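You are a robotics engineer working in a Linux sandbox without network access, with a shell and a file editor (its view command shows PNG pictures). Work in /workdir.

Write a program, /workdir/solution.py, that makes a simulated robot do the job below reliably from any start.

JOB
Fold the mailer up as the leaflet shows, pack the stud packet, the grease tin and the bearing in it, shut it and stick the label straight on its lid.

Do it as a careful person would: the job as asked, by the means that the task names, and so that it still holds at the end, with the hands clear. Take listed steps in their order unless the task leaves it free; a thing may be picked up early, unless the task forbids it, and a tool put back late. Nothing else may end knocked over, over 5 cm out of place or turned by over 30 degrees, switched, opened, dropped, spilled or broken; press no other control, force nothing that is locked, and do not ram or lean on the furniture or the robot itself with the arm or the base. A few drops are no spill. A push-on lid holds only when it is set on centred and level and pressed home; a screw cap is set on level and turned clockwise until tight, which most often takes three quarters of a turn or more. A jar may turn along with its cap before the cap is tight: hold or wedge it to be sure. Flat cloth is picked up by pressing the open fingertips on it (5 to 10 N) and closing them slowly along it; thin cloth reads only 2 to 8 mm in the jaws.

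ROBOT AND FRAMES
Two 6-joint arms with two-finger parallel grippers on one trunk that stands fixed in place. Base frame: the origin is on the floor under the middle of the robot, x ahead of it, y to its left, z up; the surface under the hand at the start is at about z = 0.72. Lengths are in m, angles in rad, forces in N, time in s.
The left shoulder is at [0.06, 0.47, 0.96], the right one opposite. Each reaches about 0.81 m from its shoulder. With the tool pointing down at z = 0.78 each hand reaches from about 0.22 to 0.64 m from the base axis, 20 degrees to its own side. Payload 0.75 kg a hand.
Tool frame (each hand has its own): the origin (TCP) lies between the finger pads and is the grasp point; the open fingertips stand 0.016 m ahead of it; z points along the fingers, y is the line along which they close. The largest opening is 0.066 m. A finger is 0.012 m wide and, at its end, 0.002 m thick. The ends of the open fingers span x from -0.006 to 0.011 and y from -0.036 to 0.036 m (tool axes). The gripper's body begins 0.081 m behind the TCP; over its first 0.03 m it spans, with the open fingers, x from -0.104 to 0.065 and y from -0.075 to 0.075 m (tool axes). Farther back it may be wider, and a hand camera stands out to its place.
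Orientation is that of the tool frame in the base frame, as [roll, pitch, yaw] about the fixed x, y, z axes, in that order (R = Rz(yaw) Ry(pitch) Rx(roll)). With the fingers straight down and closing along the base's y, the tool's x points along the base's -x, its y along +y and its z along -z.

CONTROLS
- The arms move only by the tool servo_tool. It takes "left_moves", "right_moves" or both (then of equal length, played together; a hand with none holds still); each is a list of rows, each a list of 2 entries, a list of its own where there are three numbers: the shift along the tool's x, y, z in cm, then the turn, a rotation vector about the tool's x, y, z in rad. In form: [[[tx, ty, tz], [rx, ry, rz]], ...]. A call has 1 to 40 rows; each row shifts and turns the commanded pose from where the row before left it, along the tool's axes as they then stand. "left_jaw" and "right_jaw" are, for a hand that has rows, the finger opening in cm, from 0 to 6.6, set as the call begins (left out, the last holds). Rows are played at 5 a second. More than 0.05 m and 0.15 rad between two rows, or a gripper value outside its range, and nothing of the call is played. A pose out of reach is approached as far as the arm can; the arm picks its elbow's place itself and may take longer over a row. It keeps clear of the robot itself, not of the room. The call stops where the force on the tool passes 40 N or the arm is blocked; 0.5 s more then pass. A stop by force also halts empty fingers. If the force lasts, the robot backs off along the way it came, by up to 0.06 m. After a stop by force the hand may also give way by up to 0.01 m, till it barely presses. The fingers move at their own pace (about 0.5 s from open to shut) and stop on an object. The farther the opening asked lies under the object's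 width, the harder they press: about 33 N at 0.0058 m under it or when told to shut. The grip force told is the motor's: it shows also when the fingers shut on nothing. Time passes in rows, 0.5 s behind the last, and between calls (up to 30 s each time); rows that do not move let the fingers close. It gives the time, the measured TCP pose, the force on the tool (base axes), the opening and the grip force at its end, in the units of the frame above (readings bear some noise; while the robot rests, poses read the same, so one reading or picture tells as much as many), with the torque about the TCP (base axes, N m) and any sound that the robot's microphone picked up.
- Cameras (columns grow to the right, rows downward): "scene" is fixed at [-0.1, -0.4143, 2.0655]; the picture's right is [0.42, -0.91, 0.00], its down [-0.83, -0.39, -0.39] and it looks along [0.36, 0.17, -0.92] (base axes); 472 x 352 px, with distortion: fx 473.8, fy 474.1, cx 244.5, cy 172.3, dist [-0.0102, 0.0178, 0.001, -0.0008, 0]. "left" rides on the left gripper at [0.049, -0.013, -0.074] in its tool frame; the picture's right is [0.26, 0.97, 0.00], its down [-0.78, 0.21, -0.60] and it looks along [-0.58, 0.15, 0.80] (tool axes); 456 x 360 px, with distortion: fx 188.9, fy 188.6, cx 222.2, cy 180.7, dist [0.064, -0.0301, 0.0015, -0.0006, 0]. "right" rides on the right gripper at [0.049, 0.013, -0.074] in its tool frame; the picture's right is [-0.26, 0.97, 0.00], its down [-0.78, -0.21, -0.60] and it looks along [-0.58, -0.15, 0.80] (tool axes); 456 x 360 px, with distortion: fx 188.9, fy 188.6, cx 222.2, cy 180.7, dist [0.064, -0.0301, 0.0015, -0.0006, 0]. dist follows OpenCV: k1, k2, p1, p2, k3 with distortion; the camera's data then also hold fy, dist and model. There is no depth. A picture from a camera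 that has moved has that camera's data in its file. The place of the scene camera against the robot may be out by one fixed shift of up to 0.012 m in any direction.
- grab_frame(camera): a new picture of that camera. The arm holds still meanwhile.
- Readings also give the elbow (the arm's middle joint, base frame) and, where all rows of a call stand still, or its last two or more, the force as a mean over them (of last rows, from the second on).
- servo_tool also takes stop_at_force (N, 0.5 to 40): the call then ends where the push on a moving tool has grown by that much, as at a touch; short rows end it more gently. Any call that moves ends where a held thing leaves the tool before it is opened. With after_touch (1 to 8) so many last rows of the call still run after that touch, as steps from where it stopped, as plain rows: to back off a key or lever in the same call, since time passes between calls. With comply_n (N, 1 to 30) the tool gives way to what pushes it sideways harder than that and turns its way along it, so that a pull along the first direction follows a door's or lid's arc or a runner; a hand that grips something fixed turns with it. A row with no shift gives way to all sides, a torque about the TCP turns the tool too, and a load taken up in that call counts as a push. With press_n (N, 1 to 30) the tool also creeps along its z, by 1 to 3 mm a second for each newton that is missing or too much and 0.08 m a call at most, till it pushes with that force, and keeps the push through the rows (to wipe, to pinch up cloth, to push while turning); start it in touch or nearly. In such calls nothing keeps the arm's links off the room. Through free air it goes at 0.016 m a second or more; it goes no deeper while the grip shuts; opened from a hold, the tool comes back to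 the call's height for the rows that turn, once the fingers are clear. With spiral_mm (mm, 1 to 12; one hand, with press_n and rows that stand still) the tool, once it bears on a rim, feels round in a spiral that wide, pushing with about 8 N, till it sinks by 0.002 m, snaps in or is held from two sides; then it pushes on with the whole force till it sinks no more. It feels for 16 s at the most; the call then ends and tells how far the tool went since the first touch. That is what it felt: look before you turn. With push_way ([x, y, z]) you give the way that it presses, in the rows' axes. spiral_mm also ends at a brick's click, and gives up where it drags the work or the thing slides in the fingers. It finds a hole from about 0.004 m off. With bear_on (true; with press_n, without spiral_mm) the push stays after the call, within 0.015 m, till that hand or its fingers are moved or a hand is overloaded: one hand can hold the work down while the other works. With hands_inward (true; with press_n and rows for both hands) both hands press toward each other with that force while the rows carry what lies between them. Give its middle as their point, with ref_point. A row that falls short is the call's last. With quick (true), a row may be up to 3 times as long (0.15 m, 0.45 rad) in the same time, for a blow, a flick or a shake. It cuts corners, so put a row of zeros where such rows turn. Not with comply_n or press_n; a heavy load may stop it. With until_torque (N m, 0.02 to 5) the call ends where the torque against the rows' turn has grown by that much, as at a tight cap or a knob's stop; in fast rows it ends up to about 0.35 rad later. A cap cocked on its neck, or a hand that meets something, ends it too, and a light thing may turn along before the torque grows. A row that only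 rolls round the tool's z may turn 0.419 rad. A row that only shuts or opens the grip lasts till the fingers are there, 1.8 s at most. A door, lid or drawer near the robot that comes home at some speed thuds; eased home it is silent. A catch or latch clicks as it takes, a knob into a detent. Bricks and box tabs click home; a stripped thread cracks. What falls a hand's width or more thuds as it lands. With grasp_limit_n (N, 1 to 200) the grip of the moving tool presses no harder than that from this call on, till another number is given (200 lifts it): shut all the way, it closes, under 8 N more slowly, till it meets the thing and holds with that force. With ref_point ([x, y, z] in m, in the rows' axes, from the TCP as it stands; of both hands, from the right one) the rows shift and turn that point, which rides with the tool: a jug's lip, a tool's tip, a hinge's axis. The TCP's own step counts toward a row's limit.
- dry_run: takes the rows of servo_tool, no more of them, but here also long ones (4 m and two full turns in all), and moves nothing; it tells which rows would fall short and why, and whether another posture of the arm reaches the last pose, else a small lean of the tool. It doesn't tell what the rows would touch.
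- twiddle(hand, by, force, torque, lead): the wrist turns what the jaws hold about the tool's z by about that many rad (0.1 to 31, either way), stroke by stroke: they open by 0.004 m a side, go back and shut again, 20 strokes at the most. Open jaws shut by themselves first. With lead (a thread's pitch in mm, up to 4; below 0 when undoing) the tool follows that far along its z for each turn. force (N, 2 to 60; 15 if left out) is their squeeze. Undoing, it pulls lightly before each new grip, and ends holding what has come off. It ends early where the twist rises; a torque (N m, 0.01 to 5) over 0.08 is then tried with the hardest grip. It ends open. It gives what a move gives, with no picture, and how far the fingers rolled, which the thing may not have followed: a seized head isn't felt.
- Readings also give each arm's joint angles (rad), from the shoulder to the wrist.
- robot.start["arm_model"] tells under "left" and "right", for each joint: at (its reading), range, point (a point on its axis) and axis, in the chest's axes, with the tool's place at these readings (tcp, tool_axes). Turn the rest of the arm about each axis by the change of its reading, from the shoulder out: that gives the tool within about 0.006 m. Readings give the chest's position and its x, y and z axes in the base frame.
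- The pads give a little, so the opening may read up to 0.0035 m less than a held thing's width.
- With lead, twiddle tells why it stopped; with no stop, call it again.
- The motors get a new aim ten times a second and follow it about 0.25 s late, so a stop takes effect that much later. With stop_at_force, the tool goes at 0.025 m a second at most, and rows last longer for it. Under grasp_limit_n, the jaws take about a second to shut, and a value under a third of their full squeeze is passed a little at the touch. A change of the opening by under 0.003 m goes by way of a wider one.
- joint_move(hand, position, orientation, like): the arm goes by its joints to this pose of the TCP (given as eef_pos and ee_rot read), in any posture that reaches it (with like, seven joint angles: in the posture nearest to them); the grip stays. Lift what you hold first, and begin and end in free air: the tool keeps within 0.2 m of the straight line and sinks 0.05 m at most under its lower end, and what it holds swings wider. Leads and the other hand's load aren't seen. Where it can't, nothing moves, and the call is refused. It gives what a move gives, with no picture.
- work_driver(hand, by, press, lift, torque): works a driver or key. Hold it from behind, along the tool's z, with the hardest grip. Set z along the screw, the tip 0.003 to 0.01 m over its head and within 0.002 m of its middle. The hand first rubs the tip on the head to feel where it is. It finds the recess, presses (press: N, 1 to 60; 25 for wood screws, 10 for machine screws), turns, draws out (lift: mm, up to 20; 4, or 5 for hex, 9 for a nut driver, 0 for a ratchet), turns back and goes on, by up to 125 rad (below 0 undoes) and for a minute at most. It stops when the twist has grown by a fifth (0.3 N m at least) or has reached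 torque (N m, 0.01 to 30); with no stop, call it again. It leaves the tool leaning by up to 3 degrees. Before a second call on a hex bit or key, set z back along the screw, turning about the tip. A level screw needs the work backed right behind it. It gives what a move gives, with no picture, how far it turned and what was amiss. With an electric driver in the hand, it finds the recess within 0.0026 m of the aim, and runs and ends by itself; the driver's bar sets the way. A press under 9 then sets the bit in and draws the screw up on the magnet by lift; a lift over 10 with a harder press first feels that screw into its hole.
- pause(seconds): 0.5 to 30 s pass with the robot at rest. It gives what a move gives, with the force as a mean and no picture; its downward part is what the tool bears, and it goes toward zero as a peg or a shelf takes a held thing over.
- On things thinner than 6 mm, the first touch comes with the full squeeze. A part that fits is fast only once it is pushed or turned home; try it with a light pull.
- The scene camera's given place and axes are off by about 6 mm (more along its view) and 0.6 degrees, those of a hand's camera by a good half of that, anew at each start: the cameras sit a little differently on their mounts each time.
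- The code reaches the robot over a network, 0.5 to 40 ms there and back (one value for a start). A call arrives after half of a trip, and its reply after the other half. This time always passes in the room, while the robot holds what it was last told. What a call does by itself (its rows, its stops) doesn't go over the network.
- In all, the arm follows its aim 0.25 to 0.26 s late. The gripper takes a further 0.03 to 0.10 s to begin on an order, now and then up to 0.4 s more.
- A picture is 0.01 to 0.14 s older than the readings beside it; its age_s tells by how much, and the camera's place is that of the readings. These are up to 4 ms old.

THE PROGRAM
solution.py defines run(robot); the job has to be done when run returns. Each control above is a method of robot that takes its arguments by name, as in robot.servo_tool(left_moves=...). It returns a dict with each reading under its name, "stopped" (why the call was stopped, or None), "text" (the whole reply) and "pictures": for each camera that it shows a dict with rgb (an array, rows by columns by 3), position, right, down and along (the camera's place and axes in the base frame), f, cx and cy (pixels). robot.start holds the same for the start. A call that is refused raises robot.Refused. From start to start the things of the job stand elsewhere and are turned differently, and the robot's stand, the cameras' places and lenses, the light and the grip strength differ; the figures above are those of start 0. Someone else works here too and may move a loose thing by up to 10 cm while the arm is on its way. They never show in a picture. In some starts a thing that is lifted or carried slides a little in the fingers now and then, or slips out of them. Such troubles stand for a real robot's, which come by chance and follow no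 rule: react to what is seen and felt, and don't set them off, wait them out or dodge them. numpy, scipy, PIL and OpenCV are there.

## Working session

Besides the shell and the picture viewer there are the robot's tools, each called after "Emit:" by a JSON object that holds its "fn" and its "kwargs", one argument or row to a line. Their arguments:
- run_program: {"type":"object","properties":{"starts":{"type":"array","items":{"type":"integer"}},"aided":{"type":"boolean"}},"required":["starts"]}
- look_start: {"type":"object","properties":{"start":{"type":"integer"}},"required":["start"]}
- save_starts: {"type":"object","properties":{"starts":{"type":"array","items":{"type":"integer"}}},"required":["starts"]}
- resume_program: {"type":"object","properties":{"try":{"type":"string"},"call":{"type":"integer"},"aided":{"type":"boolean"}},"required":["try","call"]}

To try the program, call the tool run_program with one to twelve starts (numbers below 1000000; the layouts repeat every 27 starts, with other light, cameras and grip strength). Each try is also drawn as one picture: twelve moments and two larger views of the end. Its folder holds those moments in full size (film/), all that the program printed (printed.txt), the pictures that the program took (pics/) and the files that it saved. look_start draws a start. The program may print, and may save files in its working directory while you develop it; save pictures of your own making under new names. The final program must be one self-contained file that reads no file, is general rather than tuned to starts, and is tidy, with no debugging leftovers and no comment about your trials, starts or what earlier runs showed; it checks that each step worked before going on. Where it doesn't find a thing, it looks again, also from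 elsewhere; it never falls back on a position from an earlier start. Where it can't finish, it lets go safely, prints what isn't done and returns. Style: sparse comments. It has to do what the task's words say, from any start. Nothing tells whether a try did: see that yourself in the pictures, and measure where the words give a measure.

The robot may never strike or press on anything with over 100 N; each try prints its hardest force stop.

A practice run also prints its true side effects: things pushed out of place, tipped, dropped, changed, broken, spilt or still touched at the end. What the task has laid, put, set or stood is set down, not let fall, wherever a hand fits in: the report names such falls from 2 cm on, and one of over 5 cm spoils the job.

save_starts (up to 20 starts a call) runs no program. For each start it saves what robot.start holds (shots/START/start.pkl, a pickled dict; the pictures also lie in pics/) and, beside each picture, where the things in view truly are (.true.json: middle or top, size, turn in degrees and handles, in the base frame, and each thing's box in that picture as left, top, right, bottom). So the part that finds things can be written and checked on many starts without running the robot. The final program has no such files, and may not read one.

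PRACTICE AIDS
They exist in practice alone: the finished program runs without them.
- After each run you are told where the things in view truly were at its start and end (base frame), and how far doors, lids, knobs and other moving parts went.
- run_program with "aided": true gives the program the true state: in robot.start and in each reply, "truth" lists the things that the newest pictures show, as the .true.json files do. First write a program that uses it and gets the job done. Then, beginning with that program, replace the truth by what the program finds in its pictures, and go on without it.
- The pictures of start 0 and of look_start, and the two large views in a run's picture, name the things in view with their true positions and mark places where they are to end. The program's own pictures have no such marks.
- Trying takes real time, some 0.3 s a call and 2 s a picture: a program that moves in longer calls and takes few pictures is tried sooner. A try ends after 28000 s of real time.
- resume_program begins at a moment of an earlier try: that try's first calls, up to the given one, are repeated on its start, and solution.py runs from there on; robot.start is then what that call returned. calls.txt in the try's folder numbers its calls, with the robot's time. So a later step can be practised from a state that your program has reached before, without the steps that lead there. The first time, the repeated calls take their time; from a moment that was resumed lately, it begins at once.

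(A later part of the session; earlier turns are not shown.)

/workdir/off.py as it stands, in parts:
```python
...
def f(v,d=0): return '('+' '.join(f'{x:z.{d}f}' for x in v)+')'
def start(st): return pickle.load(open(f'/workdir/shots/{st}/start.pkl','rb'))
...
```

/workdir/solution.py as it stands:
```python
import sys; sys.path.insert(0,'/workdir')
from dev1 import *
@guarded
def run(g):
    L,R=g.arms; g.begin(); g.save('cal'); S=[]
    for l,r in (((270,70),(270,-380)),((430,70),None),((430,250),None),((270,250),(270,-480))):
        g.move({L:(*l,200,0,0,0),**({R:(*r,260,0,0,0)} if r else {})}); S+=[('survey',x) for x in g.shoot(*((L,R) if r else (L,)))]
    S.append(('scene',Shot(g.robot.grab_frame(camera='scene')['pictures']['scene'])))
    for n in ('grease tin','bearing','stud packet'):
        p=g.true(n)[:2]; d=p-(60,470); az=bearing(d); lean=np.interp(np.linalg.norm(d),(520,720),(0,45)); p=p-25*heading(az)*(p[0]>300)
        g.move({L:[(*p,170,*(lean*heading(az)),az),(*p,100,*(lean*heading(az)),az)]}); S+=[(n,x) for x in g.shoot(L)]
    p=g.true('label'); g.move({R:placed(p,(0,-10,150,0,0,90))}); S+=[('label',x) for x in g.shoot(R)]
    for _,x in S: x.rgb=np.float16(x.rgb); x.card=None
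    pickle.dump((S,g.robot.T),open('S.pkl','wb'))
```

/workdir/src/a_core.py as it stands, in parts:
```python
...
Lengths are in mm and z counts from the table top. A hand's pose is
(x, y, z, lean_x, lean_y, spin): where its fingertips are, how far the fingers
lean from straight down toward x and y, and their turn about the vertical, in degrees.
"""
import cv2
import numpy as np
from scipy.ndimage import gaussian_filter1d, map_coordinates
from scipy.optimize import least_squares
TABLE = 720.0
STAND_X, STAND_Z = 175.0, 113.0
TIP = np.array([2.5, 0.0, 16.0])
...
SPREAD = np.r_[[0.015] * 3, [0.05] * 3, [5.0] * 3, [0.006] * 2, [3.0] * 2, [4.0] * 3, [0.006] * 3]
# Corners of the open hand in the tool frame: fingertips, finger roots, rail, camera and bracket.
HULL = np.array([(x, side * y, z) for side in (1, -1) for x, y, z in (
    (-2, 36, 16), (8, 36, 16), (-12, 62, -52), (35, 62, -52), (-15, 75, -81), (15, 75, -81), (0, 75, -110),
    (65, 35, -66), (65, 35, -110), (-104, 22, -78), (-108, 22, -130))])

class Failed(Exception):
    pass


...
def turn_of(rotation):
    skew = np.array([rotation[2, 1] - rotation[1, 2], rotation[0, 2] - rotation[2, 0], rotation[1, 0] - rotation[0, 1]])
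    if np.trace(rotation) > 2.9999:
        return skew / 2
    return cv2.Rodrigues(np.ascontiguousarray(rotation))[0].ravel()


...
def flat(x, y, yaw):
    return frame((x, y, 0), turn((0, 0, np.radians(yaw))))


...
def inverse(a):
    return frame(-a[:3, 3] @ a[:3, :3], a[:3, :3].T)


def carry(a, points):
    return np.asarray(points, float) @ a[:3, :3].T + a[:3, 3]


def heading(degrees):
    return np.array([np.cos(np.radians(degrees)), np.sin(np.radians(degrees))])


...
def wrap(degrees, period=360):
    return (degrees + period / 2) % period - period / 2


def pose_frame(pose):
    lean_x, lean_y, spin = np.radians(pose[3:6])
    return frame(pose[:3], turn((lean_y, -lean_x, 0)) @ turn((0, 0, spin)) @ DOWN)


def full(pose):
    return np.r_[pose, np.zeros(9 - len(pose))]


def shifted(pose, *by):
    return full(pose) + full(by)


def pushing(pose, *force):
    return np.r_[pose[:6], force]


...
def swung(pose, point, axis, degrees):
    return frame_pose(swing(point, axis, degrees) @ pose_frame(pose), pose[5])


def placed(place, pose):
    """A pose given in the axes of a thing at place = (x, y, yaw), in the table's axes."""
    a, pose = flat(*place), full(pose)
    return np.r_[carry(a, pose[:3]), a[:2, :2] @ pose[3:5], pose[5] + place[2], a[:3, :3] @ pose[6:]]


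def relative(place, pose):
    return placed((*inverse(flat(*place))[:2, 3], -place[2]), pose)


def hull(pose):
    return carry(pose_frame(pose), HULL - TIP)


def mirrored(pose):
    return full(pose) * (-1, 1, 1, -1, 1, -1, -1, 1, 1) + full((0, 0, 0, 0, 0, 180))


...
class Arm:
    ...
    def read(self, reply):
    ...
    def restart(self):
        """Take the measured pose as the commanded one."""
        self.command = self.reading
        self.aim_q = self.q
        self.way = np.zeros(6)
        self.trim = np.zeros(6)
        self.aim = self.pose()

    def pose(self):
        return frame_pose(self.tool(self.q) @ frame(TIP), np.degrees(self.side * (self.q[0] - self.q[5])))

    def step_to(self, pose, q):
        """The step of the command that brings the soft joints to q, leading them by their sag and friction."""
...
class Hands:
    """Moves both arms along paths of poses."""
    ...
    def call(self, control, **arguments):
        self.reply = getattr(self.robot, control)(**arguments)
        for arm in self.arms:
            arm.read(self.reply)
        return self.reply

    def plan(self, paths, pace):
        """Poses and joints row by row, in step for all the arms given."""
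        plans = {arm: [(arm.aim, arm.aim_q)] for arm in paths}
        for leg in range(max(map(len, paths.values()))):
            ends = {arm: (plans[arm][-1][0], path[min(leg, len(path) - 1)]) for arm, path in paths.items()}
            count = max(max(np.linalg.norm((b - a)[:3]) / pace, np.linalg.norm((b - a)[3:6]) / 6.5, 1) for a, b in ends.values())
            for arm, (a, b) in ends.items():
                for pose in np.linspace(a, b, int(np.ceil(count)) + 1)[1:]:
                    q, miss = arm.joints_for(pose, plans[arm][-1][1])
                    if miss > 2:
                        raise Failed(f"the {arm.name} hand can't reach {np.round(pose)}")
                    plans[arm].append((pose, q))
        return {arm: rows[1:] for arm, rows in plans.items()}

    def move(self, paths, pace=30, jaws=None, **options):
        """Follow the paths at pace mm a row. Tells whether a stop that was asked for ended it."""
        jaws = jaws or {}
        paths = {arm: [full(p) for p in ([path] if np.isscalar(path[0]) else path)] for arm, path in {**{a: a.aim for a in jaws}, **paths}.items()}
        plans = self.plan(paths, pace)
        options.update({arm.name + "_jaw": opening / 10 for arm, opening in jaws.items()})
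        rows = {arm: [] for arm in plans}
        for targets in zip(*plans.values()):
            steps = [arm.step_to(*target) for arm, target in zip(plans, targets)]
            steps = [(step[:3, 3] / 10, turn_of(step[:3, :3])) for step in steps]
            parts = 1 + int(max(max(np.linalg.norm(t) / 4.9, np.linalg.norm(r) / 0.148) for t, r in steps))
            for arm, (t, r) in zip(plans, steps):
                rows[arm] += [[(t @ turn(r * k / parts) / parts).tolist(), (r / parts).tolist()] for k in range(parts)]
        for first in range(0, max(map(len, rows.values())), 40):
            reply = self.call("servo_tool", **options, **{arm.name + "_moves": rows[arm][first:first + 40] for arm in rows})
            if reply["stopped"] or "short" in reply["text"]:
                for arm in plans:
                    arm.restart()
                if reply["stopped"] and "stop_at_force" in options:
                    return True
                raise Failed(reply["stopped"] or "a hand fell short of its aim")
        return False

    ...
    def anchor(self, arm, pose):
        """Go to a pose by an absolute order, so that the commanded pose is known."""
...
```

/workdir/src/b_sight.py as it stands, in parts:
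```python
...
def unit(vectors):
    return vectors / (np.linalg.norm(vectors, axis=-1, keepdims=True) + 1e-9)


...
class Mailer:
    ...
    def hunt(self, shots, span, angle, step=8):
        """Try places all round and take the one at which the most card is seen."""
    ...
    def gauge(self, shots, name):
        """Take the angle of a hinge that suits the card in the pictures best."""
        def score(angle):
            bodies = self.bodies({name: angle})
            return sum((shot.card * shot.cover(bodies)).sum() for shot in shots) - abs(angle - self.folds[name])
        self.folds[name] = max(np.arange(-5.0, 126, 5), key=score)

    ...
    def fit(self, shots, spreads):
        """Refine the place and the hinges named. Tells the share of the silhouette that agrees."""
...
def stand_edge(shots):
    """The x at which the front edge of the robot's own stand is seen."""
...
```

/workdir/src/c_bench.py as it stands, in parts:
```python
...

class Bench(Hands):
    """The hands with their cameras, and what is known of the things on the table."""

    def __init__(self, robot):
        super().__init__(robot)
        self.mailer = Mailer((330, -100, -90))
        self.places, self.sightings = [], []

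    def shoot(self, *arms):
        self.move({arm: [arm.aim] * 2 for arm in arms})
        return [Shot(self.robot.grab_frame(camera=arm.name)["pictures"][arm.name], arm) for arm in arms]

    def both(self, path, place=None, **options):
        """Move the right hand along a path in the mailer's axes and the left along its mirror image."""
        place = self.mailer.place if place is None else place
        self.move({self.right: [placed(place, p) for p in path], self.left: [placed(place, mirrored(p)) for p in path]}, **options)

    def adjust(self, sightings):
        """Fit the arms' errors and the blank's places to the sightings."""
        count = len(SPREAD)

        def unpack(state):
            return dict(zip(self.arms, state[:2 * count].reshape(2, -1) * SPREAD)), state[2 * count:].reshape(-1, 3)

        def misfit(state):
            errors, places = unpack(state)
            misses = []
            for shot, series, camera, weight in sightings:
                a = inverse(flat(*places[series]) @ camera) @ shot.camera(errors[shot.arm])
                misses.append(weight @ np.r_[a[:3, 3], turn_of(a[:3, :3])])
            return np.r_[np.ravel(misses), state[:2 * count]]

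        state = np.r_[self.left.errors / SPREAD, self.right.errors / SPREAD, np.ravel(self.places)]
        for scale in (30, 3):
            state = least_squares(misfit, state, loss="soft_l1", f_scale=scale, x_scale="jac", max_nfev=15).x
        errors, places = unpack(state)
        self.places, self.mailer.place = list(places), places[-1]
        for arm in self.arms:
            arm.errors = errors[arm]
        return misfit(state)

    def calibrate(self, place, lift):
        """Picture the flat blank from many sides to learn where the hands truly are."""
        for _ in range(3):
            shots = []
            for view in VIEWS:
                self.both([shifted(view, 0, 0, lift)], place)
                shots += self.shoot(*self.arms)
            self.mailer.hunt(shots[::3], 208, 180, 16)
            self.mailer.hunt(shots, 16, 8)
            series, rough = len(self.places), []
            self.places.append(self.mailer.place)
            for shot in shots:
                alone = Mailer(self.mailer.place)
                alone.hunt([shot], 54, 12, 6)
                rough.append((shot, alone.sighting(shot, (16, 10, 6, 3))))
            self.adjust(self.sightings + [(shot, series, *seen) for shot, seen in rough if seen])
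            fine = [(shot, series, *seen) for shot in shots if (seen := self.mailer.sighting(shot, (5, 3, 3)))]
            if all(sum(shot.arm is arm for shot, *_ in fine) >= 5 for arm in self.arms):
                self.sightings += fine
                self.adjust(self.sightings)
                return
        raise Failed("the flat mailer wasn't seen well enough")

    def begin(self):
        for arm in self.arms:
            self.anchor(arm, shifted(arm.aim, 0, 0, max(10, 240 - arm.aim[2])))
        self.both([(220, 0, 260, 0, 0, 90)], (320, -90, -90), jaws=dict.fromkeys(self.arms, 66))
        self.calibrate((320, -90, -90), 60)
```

```bash
cd /workdir && for r in 028 029 030 032 033 034 035 036 037 038 039 040 041 050 051 052 053; do echo "== $r $(head -1 runs/${r}_start2/out.txt | cut -c1-15): $(tail -n +6 runs/${r}_start2/solution.py | tr '\n' ' ' | cut -c1-900)"; done
```

```text
== 028 resumed at 20 (:     g.sync(); g.pic("scene"); g.pinch(L,(-30,-111.5),-90,0,gap=3.5,grip=11,press=20,tilt=10,top=35); g.sync(); front(g) 
== 029 resumed at 29 (:     g.sync(); g.pic("scene"); front(g); g.sync(); g.pinch(L,(-128,168),180,90,grip=8,press=15,tilt=-25,top=32,gap=6); g.sync(); back1(g); back2(g) 
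== 030 resumed at 35 (:     g.pic("scene"); front_end(g); g.sync(); g.pinch(L,(-128,168),180,90,grip=8,press=15,tilt=-25,top=32,gap=6); g.sync(); back1(g); back2(g) 
== 032 resumed at 38 (:     g.sync(); g.go(R=[up(HF,10),up(HF,80),(200,0,150,-40,0,90)]); g.pic("scene"); tow(g,L,(340,60,-90)); g.pinch(L,(-128,168),180,90,grip=8,press=15,tilt=-20,top=32,gap=6); g.sync(); back1(g); back2(g) 
== 033 resumed at 73 (:     g.sync(); g.go([(-200,20,130,40,0,0),(-100,0,90,40,0,0)],[up(FAR,5),up(FAR,60),(200,-40,70,-50,0,90)]); hold(g,L,HB,20); g.pic("scene"); ear(g,1,-1,83); ear(g,1,1,75); g.go(R=[(180,-20,90,-20,0,90),(180,-20,90,-20,0,270)]); g.pic("scene"); g.sync(); side(g,1); side2(g,1); g.pic("right"); g.pic("scene") 
== 034 resumed at 98 (:     g.sync(); g.pic("right"); g.pic("scene"); side2(g,1); g.pic("right"); g.pic("scene") 
== 035 resumed at 98 (:     g.sync(); g.pic("right"); g.pic("scene"); side2(g,1); g.pic("right"); g.pic("scene") 
== 036 resumed at 98 (:     g.sync(); g.pic("right"); g.pic("scene"); side2(g,1); g.pic("right"); g.pic("scene") 
== 037 resumed at 98 (:     g.sync(); g.pic("right"); g.pic("scene"); side2(g,1); g.pic("right"); g.pic("scene") 
== 038 resumed at 113 :     g.pic("right"); g.pic("scene"); g.call("pause",seconds=3); print(g.reply["right_grip_force"]); P=full((85,-8,26,0,8,270)); g.go(R=[dn(P,12),dn(P,22)]); g.go(R=P); g.go(jr=14); Q=full((85,-5,6,0,8,270)); g.go(R=Q,pace=5); g.go(jr=0); g.call("pause",seconds=2); g.go(R=[dn(Q,12),dn(Q,22)]); g.go(R=Q); g.go(jr=30); g.go(R=up(Q,90)); g.pic("right") 
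== 039 resumed at 98 (:     g.sync(); g.pic("right"); g.pic("scene"); g.go([up(HB,5),(-70,-10,90,40,0,0),(-180,-20,90,50,0,0),(-180,-40,70,50,0,90)],[(150,-15,110,-10,5,270),(45,-15,110,-10,5,270)]); hold(g,R,(45,-15,4,-10,5,270),20); ear(g,-1,-1,78); ear(g,-1,1,63); g.go(R=[(45,-15,10,-10,5,270),(45,-15,110,-10,5,270),(200,-15,110,0,0,270)]); g.pic("scene"); g.pic("right"); g.sync(); onears(g); side2(g,1); g.pic("right"); g.pic("scene") 
== 040 resumed at 130 :     g.pic("right"); g.pic("left"); g.pic("scene"); P=full((82,-15,28,0,13,270)); g.call("pause",seconds=2)     for i in range(3): g.go(R=P,jr=26); g.go(jr=0)     g.go(R=shifted(P,0,0,0,-10)); g.go(R=shifted(P,0,0,0,5)); g.go(R=P,jr=16); g.go(jr=0); g.pic("left"); g.go(jr=30); g.go(R=up(P,80)); g.pic("right") 
== 041 resumed at 144 :     g.pic("right"); g.go(R=(84,-15,28,0,13,270,0,0,-10)); g.go([(-70,0,54,55,0,0),(-80,-10,85,55,0,0),(-170,-20,90,40,0,0),(-185,-20,70,0,0,0),(-185,-20,70,0,0,-90)]); g.pic("left"); g.pic("scene"); g.sync(); side(g,-1); side2(g,-1); g.go(jl=30,jr=30); g.go((-85,-25,110,0,13,-90),(85,-25,110,0,13,270)); g.pic("left"); g.pic("right"); g.pic("scene") 
== 050 resumed at 174 :     g.pic("right"); g.pic("scene"); g.sync(); gripfront(g,1); g.sync(); g.quiet=True; tuck(g); g.pic("scene"); wingc(g,1); offfront(g,1); g.pic("scene"); wingc(g,-1); offwing(g,-1); offwing(g,1); g.go(mir((170,60,170,-50,0,180)),(200,0,110,-70,0,180)); g.pic("scene"); g.pic("right"); g.sync(); shutc(g); g.pic("right"); g.pic("scene") 
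== 051 resumed at 174 :     g.pic("right"); g.pic("scene"); g.sync(); gripfront(g,1); g.go(FW); g.box=np.array([385,100,-90.]); g.go([up(FW,1),dn(FW,12)],(180,63,198,-85,0,0),pace=12); g.sync(); tuckc(g); wings(g); g.go(mir((200,0,170,-20,0,180)),(200,0,110,-70,0,180)); g.pic("scene"); g.pic("right"); g.sync(); print(g.T["stud packet"]); pack(g); g.go(mir((170,60,170,-50,0,180))); shutc(g); g.pic("right"); g.pic("left"); g.pic("scene"); g.call("pause",seconds=10) 
== 052 resumed at 174 :     g.pic("right"); g.pic("scene"); g.sync(); gripfront(g,1); g.go(FW); g.box=np.array([385,100,-90.]); g.go([up(FW,1),dn(FW,12)],(180,63,198,-85,0,0),pace=12); g.sync(); tuckc(g); wings(g); g.go(mir((200,0,170,-20,0,180)),(200,0,110,-70,0,180)); g.pic("scene"); g.pic("right"); g.sync(); print(g.T["stud packet"]); pack(g); g.go(mir((170,60,170,-50,0,180))); shutc(g); g.pic("right"); g.pic("left"); g.pic("scene"); g.call("pause",seconds=10) 
== 053 resumed at 231 :     g.pic("right"); g.pic("scene"); g.sync(); shutc(g); g.pic("right"); g.pic("left"); g.call("pause",seconds=10); g.move({R:[(400,-200,200,0,30,0),(400,-400,200,0,0,0),(390,-496,110,0,0,0)]}); g.pic("right"); g.move({R:[(290,-496,110,0,0,0),(290,-500,40,10,0,0)]}); g.pic("right"); g.move({R:[(290,-500,140,0,0,0),(470,-490,130,20,0,0)]}); g.pic("right"); g.pic("scene") 
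```

```bash
cd /workdir && for r in 033 039 040 041; do echo == $r; cut -c1-140 runs/${r}_start2/out.txt | head -60; done
```

```text
== 033
resumed at 73 (0.3 0.0 -0.3 -0.2 -0.1 -0.1 0.0)
#74 L(-100 0 90) e(0 1 -1) F(-3 -3 2) o40 R(200 -40 70) e(-12 34 -5) F(-4 3 -2) M(3 -5 0) llw=2  
#75 L(-100 0 90) e(1 1 -1) F(-2 -3 2) o40 R(200 -40 70) e(2 1 -2) F(-1 0 2) M(3 -5 0)  
#77 L(-45 0 4) e(1 2 2) F(-6 -5 26) M(3 -3 -1) bw=70 fw=82 llw=-2  
  pic 78 scene M(3 -3 -1)
#80 R(91 -18 28) e(0 -1 0) F(3 -3 2) M(3 -3 -1) rfe=87  
#81 R(53 -36 26) e(6 6 -2) F(7 -1 3) M(3 -3 -1) bw=72 fw=78 rfe=140  
#82 M(3 -3 -1)  
#83 R(154 -41 35) e(1 0 -3) F(-3 1 -4) M(3 -3 -1) fw=76 rfe=78  
#85 R(91 22 32) e(1 1 -3) F(0 2 -4) M(3 -3 -1) rbe=86 rlw=4  
#86 R(53 40 27) e(3 5 0) F(4 -3 4) M(3 -3 -1) bw=63 rbe=164  
#87 M(3 -3 -1)  
#88 R(154 44 36) e(2 1 -2) F(-2 3 -4) M(3 -3 -1) rbe=92  
#89 R(180 -20 90) e(1 1 0) F(-3 3 -3) M(3 -3 -1)  
  pic 90 scene M(3 -3 -1)
  touch (1.2 -1.4) -2.0
    -2.0 (-0.4 0.2)
#95 R(185 -22 2) e(1.0 1.4 -2.0 0.2 -0.1) F(1 -1 13) o56   
#96 R(180 -22 20) e(1 2 -1) F(5 -2 16) o56 rfe=92 riw=36  
#98 R(186 -22 63) e(-1 1 -1) F(-4 2 -1) fw=78 rfe=78 riw=12  
#99 R(257 -22 10) e(2 3 1) F(0 1 1)   
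#100 R(255 -22 3) e(2 2 -1) F(3 -2 2)   
#101 R(201 -21 75) e(-1 1 2) F(1 1 -3) riw=14  
#102 R(114 -21 99) e(0 0 1) F(4 -2 1)   
#103 R(88 -14 87) e(2 -3 -2) F(4 -1 1)   
#104 R(78 -8 68) e(5 0 -5) F(6 -4 1)   
#105 R(86 -5 37) e(7 3 -5) F(0 0 2)   
#106 R(102 -5 25) e(10 4 -6) F(-5 3 -3)   
#107 R(85 -5 24) e(3 5 3) F(6 -1 2) fw=72 rfe=81  
time: 254.4
left_eef_pos: [0.3391, 0.1073, 0.739]
left_ee_rot: [-3.074, 0.696, 1.646]
left_ft_force: [-1.8, 2.5, 26.3]
left_ft_torque: [-0.04, 0.06, -0.04]
left_opening: 0.0
left_grip_force: 23.6
left_joint angles: [0.691, 0.665, 0.0, 2.007, 1.581, 0.534, -2.281]
left_elbow: [0.2401, 0.3224, 1.1589]
right_eef_pos: [0.3273, -0.0333, 0.7638]
right_ee_rot: [-3.126, -0.134, -0.005]
right_ft_force: [-1
#108 R(85 -5 24) e(2 5 3) F(-1 -1 -1) o30 rfe=78  
#109 R(85 -5 100) e(2 1 -2) F(0 0 -2) o30   
  pic 110 right 
  pic 111 scene 
== 039
resumed at 98 (0.0 -0.1 -0.2 0.2 0.1 -0.1 0.0)
  pic 99 right bw=63 fw=78 rbe=92 rfe=78 riw=12
  pic 100 scene 
#101 L(-180 -40 70) e(0 -1 -3) F(0 1 0) R(45 -15 110) e(0 0 0) F(4 -2 1) rlw=4  
#103 R(45 -15 4) e(0 -2 -2) F(5 -3 20)   
#105 L(-91 -21 31) e(2 0 -2) F(-2 -2 2) fw=83 lfe=86  
#106 L(-53 -39 27) e(1 -3 -4) F(-3 -1 2) bw=58 fw=72 lfe=161  
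#107   
#108 L(-154 -43 36) e(0 -2 -2) F(2 2 -3) bw=60 lfe=90  
#110 L(-91 29 37) e(1 -2 -3) F(-1 3 -4) bw=75 lbe=85 llw=-3  
#111 L(-53 45 29) e(0 2 -3) F(-3 -2 3) bw=62 lbe=165  
#112   
#113 L(-154 50 37) e(1 0 -3) F(1 -1 -3) lbe=93  
#114 R(200 -15 110) e(-1 2 -1) F(-3 3 -1)   
  pic 115 scene 
  pic 116 right 
#117 L(-70 3 75) e(2 0 -2) F(-1 -2 2)   
#118 L(-70 3 60) e(4 -3 0) F(-1 -4 18) bw=64 lbe=98  
#119 L(-70 0 56) e(4 -2 2) F(2 2 22) o50 bw=73 lbe=96  
#120 L(-70 0 52) e(3 -1 4) F(-2 -3 25) o37 bw=79 fw=80 lbe=94  
#121 L(-70 0 48) e(3 -1 4) F(-2 -3 25) o24 bw=86 fw=87  
#124 R(99 -14 103) e(0 0 2) F(6 -1 2) lbe=97 lfe=92 rfe=89 riw=26 row=88 rwt=9  
#125 R(105 -15 66) e(2 0 -7) F(4 1 4) riw=30 row=86 rwt=81  
#126 R(103 -15 58) e(1 1 0) F(3 -3 13) rbe=100 riw=36 row=89 rwt=83  
#127 R(103 -15 45) e(4 1 -2) F(-6 0 7) rbe=89 riw=62 rwt=98  
#128 R(105 -15 28) e(-2 3 3) F(-5 -2 8)   
#129 R(85 -15 26) e(-4 2 4) F(1 -1 1) o40 riw=57 rwt=94  
#130 R(85 -15 26) e(-4 2 3) F(4 -1 3) o18 riw=70  
#131 R(85 -15 26) e(-4 2 4) F(0 0 0) o30 riw=63 rwt=91  
#132 R(85 -25 100) e(1 2 -2) F(0 0 -3) o30 rfe=84 riw=36 row=50 rwt=54  
  pic 133 right 
  pic 134 scene 
== 040
resumed at 130 (0.2 0.1 0.0 0.0 0.2 0.0 0.0)
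  pic 131 right fw=87 lbe=96 lfe=91 llw=-2 rbe=89 riw=70 row=89 rwt=93
  pic 132 left 
  pic 133 scene bw=86
#134   
#135 R(82 -15 28) e(-2 2 3) F(4 -2 2) o26 riw=65 rwt=90  
#136 R(82 -15 28) e(-2 2 3) F(6 -3 4) o18 riw=72  
#137 R(82 -15 28) e(-4 2 3) F(1 0 1) o26 riw=65 rwt=88  
#138 R(82 -15 28) e(-3 2 3) F(5 -2 3) o18 lfe=93 riw=73 rwt=90  
#139 R(82 -15 28) e(-3 2 3) F(2 -1 0) o26 riw=69 rwt=88  
#140 R(82 -15 28) e(-3 2 3) F(2 -1 0) o17 riw=79 rwt=85  
#141 R(82 -15 28) e(1 2 4) F(-5 2 1) o10 riw=111 rwt=68  
#142 R(82 -15 28) e(2 2 3) F(10 -4 6) o9 riw=94 rwt=86  {'heard': 'click'}
#143 R(82 -15 28) e(2 1 -1) F(-6 2 -2) o16   
#144 R(82 -15 28) e(2 1 -1) F(-5 2 0) o8   
  pic 145 left 
#146 R(82 -15 28) e(2 1 -1) F(-4 2 -2) o30   
#147 R(82 -15 108) e(2 1 -1) F(-1 0 -3) o30 rlw=3  
  pic 148 right 
== 041
resumed at 144 (0.2 0.0 -0.1 0.0 0.0 0.1 0.0)
  pic 145 right bw=87 fw=88 lbe=98 lfe=93 llw=-2 riw=94 row=90 rwt=87
#146 R(84 -15 28) e(0 1 -1) F(-7 3 3) o8   
#147 L(-185 -20 70) e(1 -1 -1) F(1 1 -2) o26 lfe=87 rlw=3  
  pic 148 left rfe=89
  pic 149 scene 
  touch (1.5 -1.2) -2.1
    -2.1 (0.0 0.3)
#154 L(-185 -22 2) e(1.7 -0.4 -1.4 -0.2 -0.3) F(-3 -3 20) o58   
#155 L(-180 -22 20) e(0 0 -1) F(-4 -2 18) o56 lbe=93 lfe=96 liw=36  
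#157 L(-186 -22 63) e(1 0 -1) F(2 2 -2) M(2 0 0) liw=12  
#160 L(-99 -14 103) e(3 -1 0) F(-4 -1 0) M(4 -1 0) lfe=90 liw=26 low=88 lwt=8  
#161 L(-105 -15 66) e(4 -2 -4) F(-2 2 5) M(4 -1 0) liw=30 low=90 lwt=66  
#162 L(-103 -15 58) e(0 -2 -4) F(-1 -1 9) M(4 -1 0) lbe=90 liw=37 low=89 lwt=98  
#163 L(-103 -15 45) e(-1 -2 -3) F(5 1 7) M(3 -1 0) liw=63  
#164 L(-105 -15 28) e(5 0 2) F(6 1 8) M(3 -1 0)  
#165 L(-88 -15 28) e(4 0 0) F(-2 -3 3) o32 M(-1 -3 -1) liw=60  
#166 L(-82 -15 28) e(3 1 1) F(-5 -2 5) o18 M(2 -2 -1) liw=71 lwt=92  
#167 L(-82 -15 28) e(1 1 1) F(5 3 3) o10 M(3 -1 -1) liw=110 lwt=69  
#168 L(-85 -15 28) e(2 1 0) F(-5 -1 8) o9 M(2 -1 0) liw=94 low=90 lwt=86  {'heard': 'click'}
#169 L(-85 -15 28) e(-1 -1 -5) F(-3 -1 1) o30 R(84 -15 28) e(3 -1 -2) F(-1 0 1) o30 M(2 -1 0) riw=92  
#170 L(-85 -25 110) e(1 -2 -2) F(3 1 -2) o30 R(85 -25 110) e(0 2 0) F(0 1 -3) o30 M(2 -1 0)  
  pic 171 left M(2 -1 0)
  pic 172 right M(2 -1 0)
  pic 173 scene M(2 -1 0)
```

```bash
cd /workdir && mkdir -p old && cp -r src old/src_060 && python3 - <<'E'
import re
p='src/a_core.py'; s=open(p).read()
s=s.replace('''(x, y, z, lean_x, lean_y, spin): where its fingertips are, how far the fingers
lean from straight down toward x and y, and their turn about the vertical, in degrees.
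''','''(x, y, z, lean_x, lean_y, spin, push_x, push_y, push_z): where its fingertips are, how far the
fingers lean from straight down and are turned about the vertical, in degrees, and the force in N
with which they are to push. The mailer's axes are u along its length and v from front to back.
''')
s=s.replace("STAND_X, STAND_Z = 175.0, 113.0","STAND_X, STAND_Z, WALL_X = 177.0, 113.0, 650.0")
a=s.index("# Corners of the open hand"); b=s.index("class Failed")
s=s[:a]+'''# Boxes round one half of the open hand, from its fingertips: three for the finger, then rail, camera and bracket.
HAND = np.array([[(-7, 33, -16), (9, 40, 0)], [(-10, 33, -40), (20, 50, -16)], [(-14, 33, -97), (32, 62, -40)],
                 [(-17, 0, -126), (13, 75, -97)], [(0, 0, -126), (63, 35, -82)], [(-110, 0, -146), (0, 22, -94)]])


'''+s[b:]
s=s.replace('''def hull(pose):
    return carry(pose_frame(pose), HULL - TIP)
''','''def clearance(pose, points):
    local = carry(inverse(pose_frame(pose)), points)[:, None]
    local[..., 1] = np.abs(local[..., 1])
    return np.maximum(HAND[:, 0] - local, local - HAND[:, 1]).max(-1).min()
''')
s=s.replace('''def pushing(pose, *force):''','''def raised(pose, by):
    return shifted(pose, 0, 0, by)


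def backed(pose, by):
    return shifted(pose, *(-by * pose_frame(pose)[:3, 2]))


def poses(path):
    return [full(pose) for pose in ([path] if np.isscalar(path[0]) else path)]


def pushing(pose, *force):''')
s=s.replace('''                    if miss > 2:
                        raise Failed(f"the {arm.name} hand can't reach {np.round(pose)}")''','''                    if miss > 2 or q[4] < 0.15:
                        raise Failed(f"the {arm.name} hand can't reach {np.round(pose[:6])}")''')
s=s.replace('''paths = {arm: [full(p) for p in ([path] if np.isscalar(path[0]) else path)] for arm, path in {**{a: a.aim for a in jaws}, **paths}.items()}
        plans = self.plan(paths, pace)''','''plans = self.plan({arm: poses(paths.get(arm, arm.aim)) for arm in [*paths, *jaws]}, pace)''')
open(p,'w').write(s)
E
python3 - <<'E'
import sys; sys.path.insert(0,'/workdir')
from off import *
class R: start=start(2)
h=Hands(R); a=h.right; B=(338,57,-90)
def go(P,show=False):
    pl=h.plan({a:[placed(B,p) for p in P]},30)[a]
    if show:
        for p,q in pl: print(f(relative(B,p)[:6]),f(np.degrees(q)))
    a.aim,a.aim_q=pl[-1]
go([(185,0,64,-20,0,0)]); go([(200,-40,70,-50,0,90)],1)
E
```

```text
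(186 -3 64 -22 0 6) (43 25 114 33 30 100)
(187 -5 65 -24 0 12) (42 24 116 38 29 88)
(188 -8 65 -26 0 18) (42 24 117 44 28 76)
(189 -11 66 -28 0 24) (41 23 119 50 27 64)
(190 -13 66 -30 0 30) (40 23 121 56 27 51)
(191 -16 66 -32 0 36) (40 23 122 63 27 39)
(192 -19 67 -34 0 42) (39 23 124 69 28 26)
(193 -21 67 -36 0 48) (39 23 125 75 28 13)
(194 -24 68 -38 0 54) (38 23 126 81 30 1)
(195 -27 68 -40 0 60) (37 23 128 86 31 -10)
(196 -29 68 -42 0 66) (37 23 129 90 33 -22)
(197 -32 69 -44 0 72) (36 23 130 94 34 -32)
(198 -35 69 -46 0 78) (35 24 131 98 36 -43)
(199 -37 70 -48 0 84) (35 24 133 101 39 -53)
(200 -40 70 -50 0 90) (34 25 134 104 41 -62)
```

```bash
cd /workdir && python3 - <<'E'
p='src/a_core.py'; s=open(p).read()
s=s.replace('''            steps = [arm.step_to(*target) for arm, target in zip(plans, targets)]
            steps = [(step[:3, 3] / 10, turn_of(step[:3, :3])) for step in steps]
            parts = 1 + int(max(max(np.linalg.norm(t) / 4.9, np.linalg.norm(r) / 0.148) for t, r in steps))''','''            travel = max(np.abs(q - arm.aim_q).max() for arm, (_, q) in zip(plans, targets))
            steps = [arm.step_to(*target) for arm, target in zip(plans, targets)]
            steps = [(step[:3, 3] / 10, turn_of(step[:3, :3])) for step in steps]
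            parts = 1 + int(max(max(np.linalg.norm(t) / 4.9, np.linalg.norm(r) / 0.148, travel / 0.17) for t, r in steps))''')
open(p,'w').write(s)

p='src/c_bench.py'; s=open(p).read()
a=s.index("    def both("); b=s.index("    def adjust(")
s=s[:a]+'''    def work(self, paths, pace=30, jaws=None, place=None, **options):
        """Follow paths in the mailer's axes. They are written for the right hand; the left takes their mirror image."""
        place = self.mailer.place if place is None else place
        self.move({arm: [placed(place, p if arm is self.right else mirrored(p)) for p in poses(path)] for arm, path in paths.items()}, pace, jaws, **options)

    def go(self, arm, path, pace=30, jaw=None, **options):
        self.work({arm: path}, pace, None if jaw is None else {arm: jaw}, **options)

    def both(self, path, pace=30, jaw=None, **options):
        self.work(dict.fromkeys(self.arms, path), pace, None if jaw is None else dict.fromkeys(self.arms, jaw), **options)

    def grip(self, arm, opening, limit=200):
        self.move({}, jaws={arm: opening}, grasp_limit_n=limit)

    def wait(self, seconds):
        self.call("pause", seconds=seconds)

'''+s[b:]
s=s.replace("self.both([shifted(view, 0, 0, lift)], place)","self.both(raised(view, lift), place=place)")
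s=s.replace('''                self.adjust(self.sightings)
                return
''','''                self.adjust(self.sightings)
                self.align(STAND_X - stand_edge(shots))
                return
''')
s=s.replace('''    def calibrate(''','''    def align(self, shift):
        for arm in self.arms:
            arm.errors[6] += shift
        self.mailer.place = self.mailer.place + (shift, 0, 0)

    def calibrate(''')
s=s.replace("self.both([(220, 0, 260, 0, 0, 90)], (320, -90, -90), jaws=dict.fromkeys(self.arms, 66))","self.both((220, 0, 260, 0, 0, 90), jaw=66, place=(320, -90, -90))")
s=s.replace('''

class Bench''','''
WATCH = (190, 0, 150, -20, 0, 180)


class Bench''').replace("190)]\n\nWATCH","190)]\nWATCH")
s+='''
    def look(self, *hinges, arms=None):
        """Find the mailer again, with the angles of its hinges; those named may be far from what was expected."""
        arms, mailer = arms or self.arms, self.mailer
        for span, lift in ((16, 0), (120, 0), (120, 70)):
            x, y, yaw = mailer.place
            view = np.clip(x, 280, 400), np.clip(y, -200, 200), yaw if abs(yaw + 90) < 15 else -90
            self.work(dict.fromkeys(arms, raised(WATCH, lift)), jaws=dict.fromkeys(arms, 66), place=view)
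            shots = self.shoot(*arms)
            mailer.hunt(shots, span, span / 4)
            for hinge in hinges:
                mailer.gauge(shots, hinge)
            if mailer.fit(shots, {name: 10 for name, angle in mailer.folds.items() if angle or name in hinges}) > 0.6:
                return shots
        raise Failed("the mailer wasn't found")

    def recover(self):
        """Let go and draw both hands back into free air."""
        for arm in self.arms:
            arm.restart()
            with suppress(Failed):
                self.grip(arm, min(arm.opening + 14, 66))
        for arm in self.arms:
            for way in (backed, raised):
                with suppress(Failed):
                    self.move({arm: way(arm.aim, 50)}, 12)
            self.anchor(arm, raised(arm.aim, 10))

    def achieve(self, what, step, done, tries=3):
        """Repeat a step until done() sees that it has worked."""
        for _ in range(tries):
            try:
                step()
            except Failed:
                self.recover()
            if done():
                return
        raise Failed(what)
'''
open(p,'w').write(s)
p='src/a_core.py'; s=open(p).read()
s=s.replace('import cv2\n','from contextlib import suppress\n\nimport cv2\n').replace(", map_coordinates","")
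open(p,'w').write(s)
E
cat > src/d_fold.py <<'E'
from c_bench import *

FLAT_STATION, WALL_STATION, PACK_STATION = np.array([(385, 70, -90), (342, 62, -90), (382, 55, -90)], float)


def on_finger(pose, opening, way):
    """The pose that puts one open finger, the one further against way, where the given pose has its tips."""
    across = pose_frame(pose)[:3, 1]
    return shifted(pose, *(across * np.sign(across @ way) * opening / 2))


def unwound(path):
    path = np.array(path)
    path[:, 5] = np.unwrap(path[:, 5], period=360)
    return list(path)


class Folder(Bench):
    def near(self, station, within):
        return np.all(np.abs(self.mailer.place - station) < within)

    def hold(self, arm, pose, press, jaw=0):
        self.go(arm, [raised(pose, 70), raised(pose, 9)], jaw=jaw)
        self.go(arm, [pose, pushing(pose, 0, 0, -press / 2), pushing(pose, 0, 0, -press)], 4)

    def slide(self):
        """Slide the flat blank toward its station under two fingertips, turning it by 40 degrees at most."""
        start = self.mailer.place
        start[2] = -90 + wrap(start[2] + 90)
        angle = np.clip(-90 - start[2], -40, 40)
        end = FLAT_STATION if abs(angle) < 40 else np.r_[(400, -10) - 33 * heading(start[2] + angle + 90), start[2] + angle]
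        paths = {}
        for arm in self.arms:
            spot = np.r_[(0, 20) - 85 * arm.side * heading(90 - start[2] - angle / 2), 3]
            tips = [carry(flat(*place), spot) for place in np.linspace(start, end, 4)]
            lean_x = np.interp(tips[0][0], (240, 400), (-10, 10))
            lean_y = arm.side * np.interp(arm.side * tips[0][1], (100, 250), (22, 50))
            paths[arm] = [full((*tip, lean_x, lean_y, 0)) for tip in tips]
        self.move({arm: [raised(path[0], 90), raised(path[0], 9)] for arm, path in paths.items()}, jaws=dict.fromkeys(self.arms, 0))
        self.move({arm: [path[0], pushing(path[0], 0, 0, -8)] for arm, path in paths.items()}, 4)
        self.move({arm: [pushing(p, *(3 * unit(path[-1] - path[0])[:2]), -8) for p in path] for arm, path in paths.items()}, 10)
        self.move({arm: [path[-1], raised(path[-1], 60)] for arm, path in paths.items()}, 15)
        self.mailer.place = end.copy()

    def lay_out(self):
        self.look()
        self.achieve("the blank isn't laid out", self.slide, lambda: self.look() and self.near(FLAT_STATION, (7, 12, 3)), 9)
        self.calibrate(FLAT_STATION, 0)

    def pinch_up(self, arm, edge, outward, spin, tilt, gap, squeeze, press, angle):
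        """Bend a flat flap up: one finger stands behind its hinge, the other catches its edge, and the hand rolls."""
        out = np.r_[heading(outward), 0]
        pivot = np.r_[edge, 3] + out * (gap - 66)
        level = raised(swung(np.r_[pivot + 33 * out, 0, 0, spin], pivot, out, tilt), 5 * abs(heading(tilt)[1]))

        def rolled(roll, rise, force=0):
            rise += max(0, -3 - 66 * heading(roll)[1])
            return pushing(raised(swung(level, pivot + out * gap / 2, np.cross(out, Z), roll), rise), 0, 0, -force)

        def heights():
            pose = relative(self.mailer.place, arm.pose())
            return np.array([on_finger(pose, 66, way * out * (arm.side, 1, 1))[2] for way in (-1, 1)])

        self.go(arm, [rolled(0, 60), rolled(0, 7)], jaw=66)
        self.go(arm, [rolled(2, 0), rolled(2, 0, 10)], 3)
        inner = heights()[0]
        self.go(arm, rolled(-7, 0, 10), 3)
        step = heights()[1] - inner
        roll = np.degrees((step + 0.3) / 66)
        for _ in range(3):
            self.go(arm, rolled(roll, 0, press), 3)
            slack = np.diff(heights())[0] - step
            if 0 < slack < 1:
                break
            roll += np.degrees((0.4 - slack) / 66)
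        self.grip(arm, 50, squeeze)
        if arm.opening < 54:
            raise Failed("the finger missed the flap's edge")
        self.go(arm, [rolled(roll, -1, press) for roll in np.linspace(0, angle, 8)], 3)
        self.go(arm, rolled(angle, 0, 3), jaw=66, grasp_limit_n=200)
        self.go(arm, [rolled(angle, 30), rolled(0, 60)], 15)

    def start_flap(self, arm, flap, watchers, *pinch):
        def step():
            self.pinch_up(arm, *pinch)
            self.mailer.folds[flap] = 13

        self.achieve(f"the flap {flap} doesn't lift", step, lambda: self.look(flap, arms=watchers) and self.mailer.folds[flap] > 7, 4)

    def push_front(self):
        holder = (30, 42, 4, -40, 0, 90)

        def finger(angle, radius, push, inward=0, drop=0):
            cos, sin = heading(angle)
            return (20, -51.5 - radius * cos, 1.5 + radius * sin - drop, -15, np.interp(angle, (0, 60), (3, 20)), 180,
                    0, inward * cos + push * sin, push * cos - inward * sin)

        self.hold(self.right, holder, 22)
        self.go(self.left, [(20, -118, z, -15, 3, 180) for z in (70, 10)], jaw=0)
        self.go(self.left, (20, -117, 3, -15, 3, 180), 4)
        for path in ([finger(14, 62, 0, 10, 12), finger(30, 62, 7, 10, 12), finger(45, 62, 7, 6, 12), finger(60, 62, 7, 3, 12)],
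                     [finger(angle, 45, 8.4) for angle in range(75, 136, 15)]):
            self.work({self.left: path, self.right: [pushing(holder, 0, -0.7 * p[7], -22) for p in path]}, 8)
        self.wait(10)
        away = [finger(125, 45, 7), finger(110, 45, 5), finger(90, 45, 2), finger(60, 45, 0), (20, -80, 110, -15, 20, 180)]
        self.work({self.left: away, self.right: pushing(holder, 0, 0, -15)}, 15)
        self.go(self.right, [raised(holder, 10), raised(holder, 80)])
        self.mailer.folds["front"] = 83

    def tow(self, station):
        """Draw the mailer to a station by its front wall."""
        cos, sin = heading(self.mailer.folds["front"])
        grasp = (30, -51.5 - 44 * cos, 1.5 + 44 * sin, -15, 0, 180)
        self.go(self.left, [raised(grasp, 60), grasp], 15, 30)
        self.grip(self.left, 0)
        self.mailer.place = station.copy()
        self.go(self.left, raised(grasp, 1), 12)
        self.grip(self.left, 30)
        self.go(self.left, raised(grasp, 70))

    def carry_back(self):
        """Fold the back wall by carrying the lid over by its wing."""
        left, right = self.arms
        near, far = (65, 8, 4, -45, 0, 90), (185, 0, 4, -20, 0, 0)
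        flat_grasp = np.array([110, 176, 1.5, -90, 0, -90])
        arc = unwound([swung(swung(flat_grasp, (77, 0, 1.5), -V, 40 - angle * 7 / 17), (0, 51.5, 1.5), U, angle) for angle in range(0, 146, 5)])
        under = [on_finger((u, 176, z, -50, 0, -90), 24, Z) for u, z in ((134, 10), (134, 3.5), (120, 3.5))]
        self.hold(right, near, 15)
        self.go(left, [(134, 150, 100, -50, 0, 90), (134, 150, 100, -50, 0, -90), under[0]], jaw=24)
        self.go(left, under[1:] + arc[:1], 5)
        self.grip(left, 0, 12)
        if left.opening < 1:
            raise Failed("the wing isn't in the fingers")
        self.go(left, arc[1:20])
        self.go(left, arc[18:7:-1])
        self.go(right, [shifted(near, 5, 0, 11), shifted(near, 85, 0, 56)], 15)
        self.hold(right, far, 22, 66)
        self.go(left, arc[9:25])
        self.go(left, arc[25:])
        self.wait(10)
        self.go(left, arc[28:14:-1])
        self.grip(left, 40)
        self.mailer.folds.update({"back": 75, "lid": 1, ("wing", -1): 2})
        self.go(left, [shifted(arc[15], 60), (210, 30, 150, -40, 0, 180)])
        self.go(right, [raised(far, 5), raised(far, 60)])

    def raise_walls(self):
        folds = self.mailer.folds
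        self.start_flap(self.left, "front", self.arms, (30, -111.5), -90, 180, -10, 3.5, 11, 20, 35)
        self.achieve("the front wall isn't up", self.push_front, lambda: self.look("front") and folds["front"] > 72)
        self.achieve("the mailer can't be drawn nearer", lambda: self.tow(WALL_STATION), lambda: self.look() and self.near(WALL_STATION, (9, 15, 4)))
        self.start_flap(self.left, ("wing", -1), self.arms, (128, 168), 0, 90, 20, 6, 8, 15, 32)
        self.achieve("the back wall isn't up", self.carry_back, lambda: self.look("back") and folds["back"] > 62)

    def sweep_ear(self, arm, wall):
        end = 1 if wall == "back" else -1
        cos, sin = heading(self.mailer.folds[wall])
        root, inward = np.array([85, end * (51.5 + 22 * cos), 1.5 + 22 * sin]), np.array([0, -end * sin, cos])

        def finger(angle, radius=36, behind=6, force=0):
            along, ahead = (np.array([U, inward]).T @ heading(a) for a in (angle, angle + 90))
            yaw = -end * np.interp(angle, (60, 160), (0, 18))
            return np.r_[root + along * radius - ahead * behind, -58 * heading(yaw), 90 + yaw, ahead * force]

        self.go(arm, [raised(finger(0, 70, 18), 10), finger(0, behind=16)], 20, 0)
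        self.go(arm, [finger(0)] + [finger(angle, force=3) for angle in np.linspace(15, 90, 6)], 8)
        self.go(arm, [finger(angle, force=3) for angle in np.linspace(105, 160, 5)], 8)
        self.wait(2)
        self.go(arm, [finger(140, force=2), finger(115, force=1), finger(90, behind=10), finger(70, behind=20), raised(finger(70, behind=60), 10)], 15)
        self.mailer.folds[wall + " ear", arm.side] = 88
        self.mailer.folds[wall] -= 6

    def fold_ears(self, arm, holder):
        ears = {wall: (wall + " ear", arm.side) for wall in ("front", "back")}
        floor = (45, -15, 4, -10, 5, 270)
        above = [shifted(floor, 115, 0, 106), raised(floor, 106)]

        def unfolded():
            return [wall for wall, ear in ears.items() if self.mailer.folds[ear] < 65]

        def step():
            self.work({holder: above, arm: [(190, -20, 100, -50, 0, 120), (190, -40, 70, -50, 0, 90)]})
            self.hold(holder, floor, 20)
            for wall in unfolded():
                self.sweep_ear(arm, wall)
            self.work({holder: [raised(floor, 6)] + above[::-1], arm: (190, 0, 90, -50, 0, 90)})

        self.achieve("an ear isn't folded in", step, lambda: self.look(*ears.values()) and not unfolded())

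    def draw_walls_in(self):
        """Press on the left ears and close on them, which holds the mailer and pulls its walls upright."""
        lean = (-55, 0, 180)
        self.go(self.left, [(160, 0, 105, *lean), (70, 3, 75, *lean)], jaw=66)
        self.go(self.left, [(70, 3, 60, *lean), (70, 3, 60, *lean, 0, 0, -14)], 5)
        for jaw, z in ((52, 56), (38, 52), (26, 48)):
            self.go(self.left, (70, 0, z, *lean, 0, 0, -18), jaw=jaw)
        self.mailer.folds.update(front=87, back=86)

    def roll_side(self, arm):
        """Lift a side with one finger, roll it over the ears and pinch it until its tab clicks home."""
        def finger(u, z, lean, push_u=0, push_z=0):
            return on_finger((u, -15, z, -lean, np.interp(u, (120, 200), (13, 0)), 270, push_u, 0, push_z), 66, U)

        def lifting(angle, radius, push, inward):
            cos, sin = heading(angle)
            return finger(88.2 + radius * cos, radius * sin - 9.5, np.interp(angle, (6, 30), (0, 8)), -push * sin - inward * cos, push * cos - inward * sin)

        self.go(arm, [finger(224, 70, 0), finger(224, 10, 0)], jaw=66)
        self.go(arm, finger(222, 3, 0), 4)
        lift = [(6, 128, 0, 5), (12, 128, 2, 5), (20, 126, 2, 5), (35, 124, 2, 5), (50, 124, 2, 3), (65, 124, 2, 1), (80, 123, 2, 0)]
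        self.go(arm, [lifting(*stage) for stage in lift] + [finger(84, 112, 8, -3), finger(66, 108, 8, -3, -1)], 8)
        self.go(arm, [finger(84, 80, 8, -3, -1), finger(77, 76, 8, -9, -8), finger(72, 68, 4, -5, -14)], 5)
        for stage in ((70, 58, 0, 3, -12), (70, 45, 0, 8, -5), (72, 28, 0, 7, -2)):
            self.go(arm, finger(*stage), 5)
        self.go(arm, (88, -15, 28, 0, 13, 270), 8, 32)
        self.mailer.folds.update({("outer", arm.side): 90, ("top", arm.side): 87, ("inner", arm.side): 93})
        clicks = self.clicks
        for _ in range(4):
            self.go(arm, (82, -15, 28, 0, 13, 270), 8, 0)
            self.go(arm, (82, -15, 28, -10, 13, 270))
            self.go(arm, (85, -15, 28, 5, 13, 270, 0, 0, -5))
            if self.clicks > clicks:
                return
            self.go(arm, (82, -15, 28, 0, 13, 270), jaw=26)
        raise Failed(f"the {arm.name} side wall hasn't locked")

    def lock_sides(self):
        left, right = self.arms
        pinch = (215, -22), 0, 270, 0, 3.5, 9, 15, 35
        self.start_flap(right, ("inner", 1), self.arms, *pinch)
        self.draw_walls_in()
        self.roll_side(right)
        self.go(right, (84, -15, 28, 0, 13, 270, 0, 0, -10))
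        self.go(left, [(70, 0, 54, -55, 0, 180), (80, -10, 85, -55, 0, 180), (170, -20, 100, -40, 0, 180)])
        self.look(arms=[left])
        self.start_flap(left, ("inner", -1), [left], *pinch)
        self.roll_side(left)
        self.both((85, -15, 28, 0, 13, 270), jaw=30)
        self.both([(85, -25, 110, 0, 13, 270), (170, -25, 140, 0, 5, 270)])
        self.look()

    def crease_tuck(self, angle=125):
        grasp = full((40, 63.3, 198.4, -85, 0, 0))
        arc = unwound([swung(grasp, (0, 61.3, 162.4), U, a) for a in np.linspace(0, angle, 13)])
        self.go(self.right, [(190, 30, 180, -62, 0, 130), shifted(grasp, 140), shifted(grasp, 100)], jaw=40)
        self.go(self.right, grasp, 15)
        self.grip(self.right, 0)
        self.go(self.right, arc[1:])
        self.go(self.right, arc[11:6:-1])
        self.grip(self.right, 24)
        self.go(self.right, [shifted(arc[7], 130), (175, 93, 150, -62, 0, 180)], 15)
        self.mailer.folds["tuck"] = 64

    def fold_flaps(self):
        left, right = self.arms
        wall = (30, -53, 38, -35, 0, 180)

        def jaws(u, v, push_u=0, push_v=0):
            return np.r_[u, v + 33, 110, -62, 0, 180, push_u, push_v, 0]

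        come = [raised(jaws(175, 60), 20), jaws(160, 92), jaws(108, 92)]
        sweep = [jaws(108, 62), jaws(107, 42, -1, -4), jaws(103, 27, -3, -4), jaws(94, 20, -5, -3), jaws(79, 20, -6), jaws(60, 28, -5, 2), jaws(46, 33, -3, 2)]
        self.go(left, [shifted(wall, 50, 0, 70), wall], 15, 30)
        self.grip(left, 0)
        self.mailer.place = PACK_STATION.copy()
        self.go(left, [raised(wall, 1), pushing(wall, 0, 0, -12)], 12)
        self.look(arms=[right])
        self.crease_tuck()
        self.go(right, come, 20, 66)
        self.go(right, sweep, 8)
        self.go(right, jaws(40, 18), jaw=16)
        self.go(left, wall)
        self.grip(left, 22)
        self.go(left, [shifted(wall, 35, 0, 40), shifted(wall, 130, 0, 70)])
        self.go(left, come, 20, 66)
        self.go(right, jaws(42, 23), jaw=0)
        self.go(left, sweep, 8)
        self.work({left: jaws(42, 23), right: jaws(42, 18)}, jaws={left: 0, right: 20})
        self.both(jaws(50, 3), 8, 66)
        self.both(raised(jaws(180, 3), 10), 15)
        self.mailer.folds.update({("wing", -1): 90, ("wing", 1): 100})
        self.look("tuck", ("wing", -1), ("wing", 1))
E
```

```text
(no output)
```

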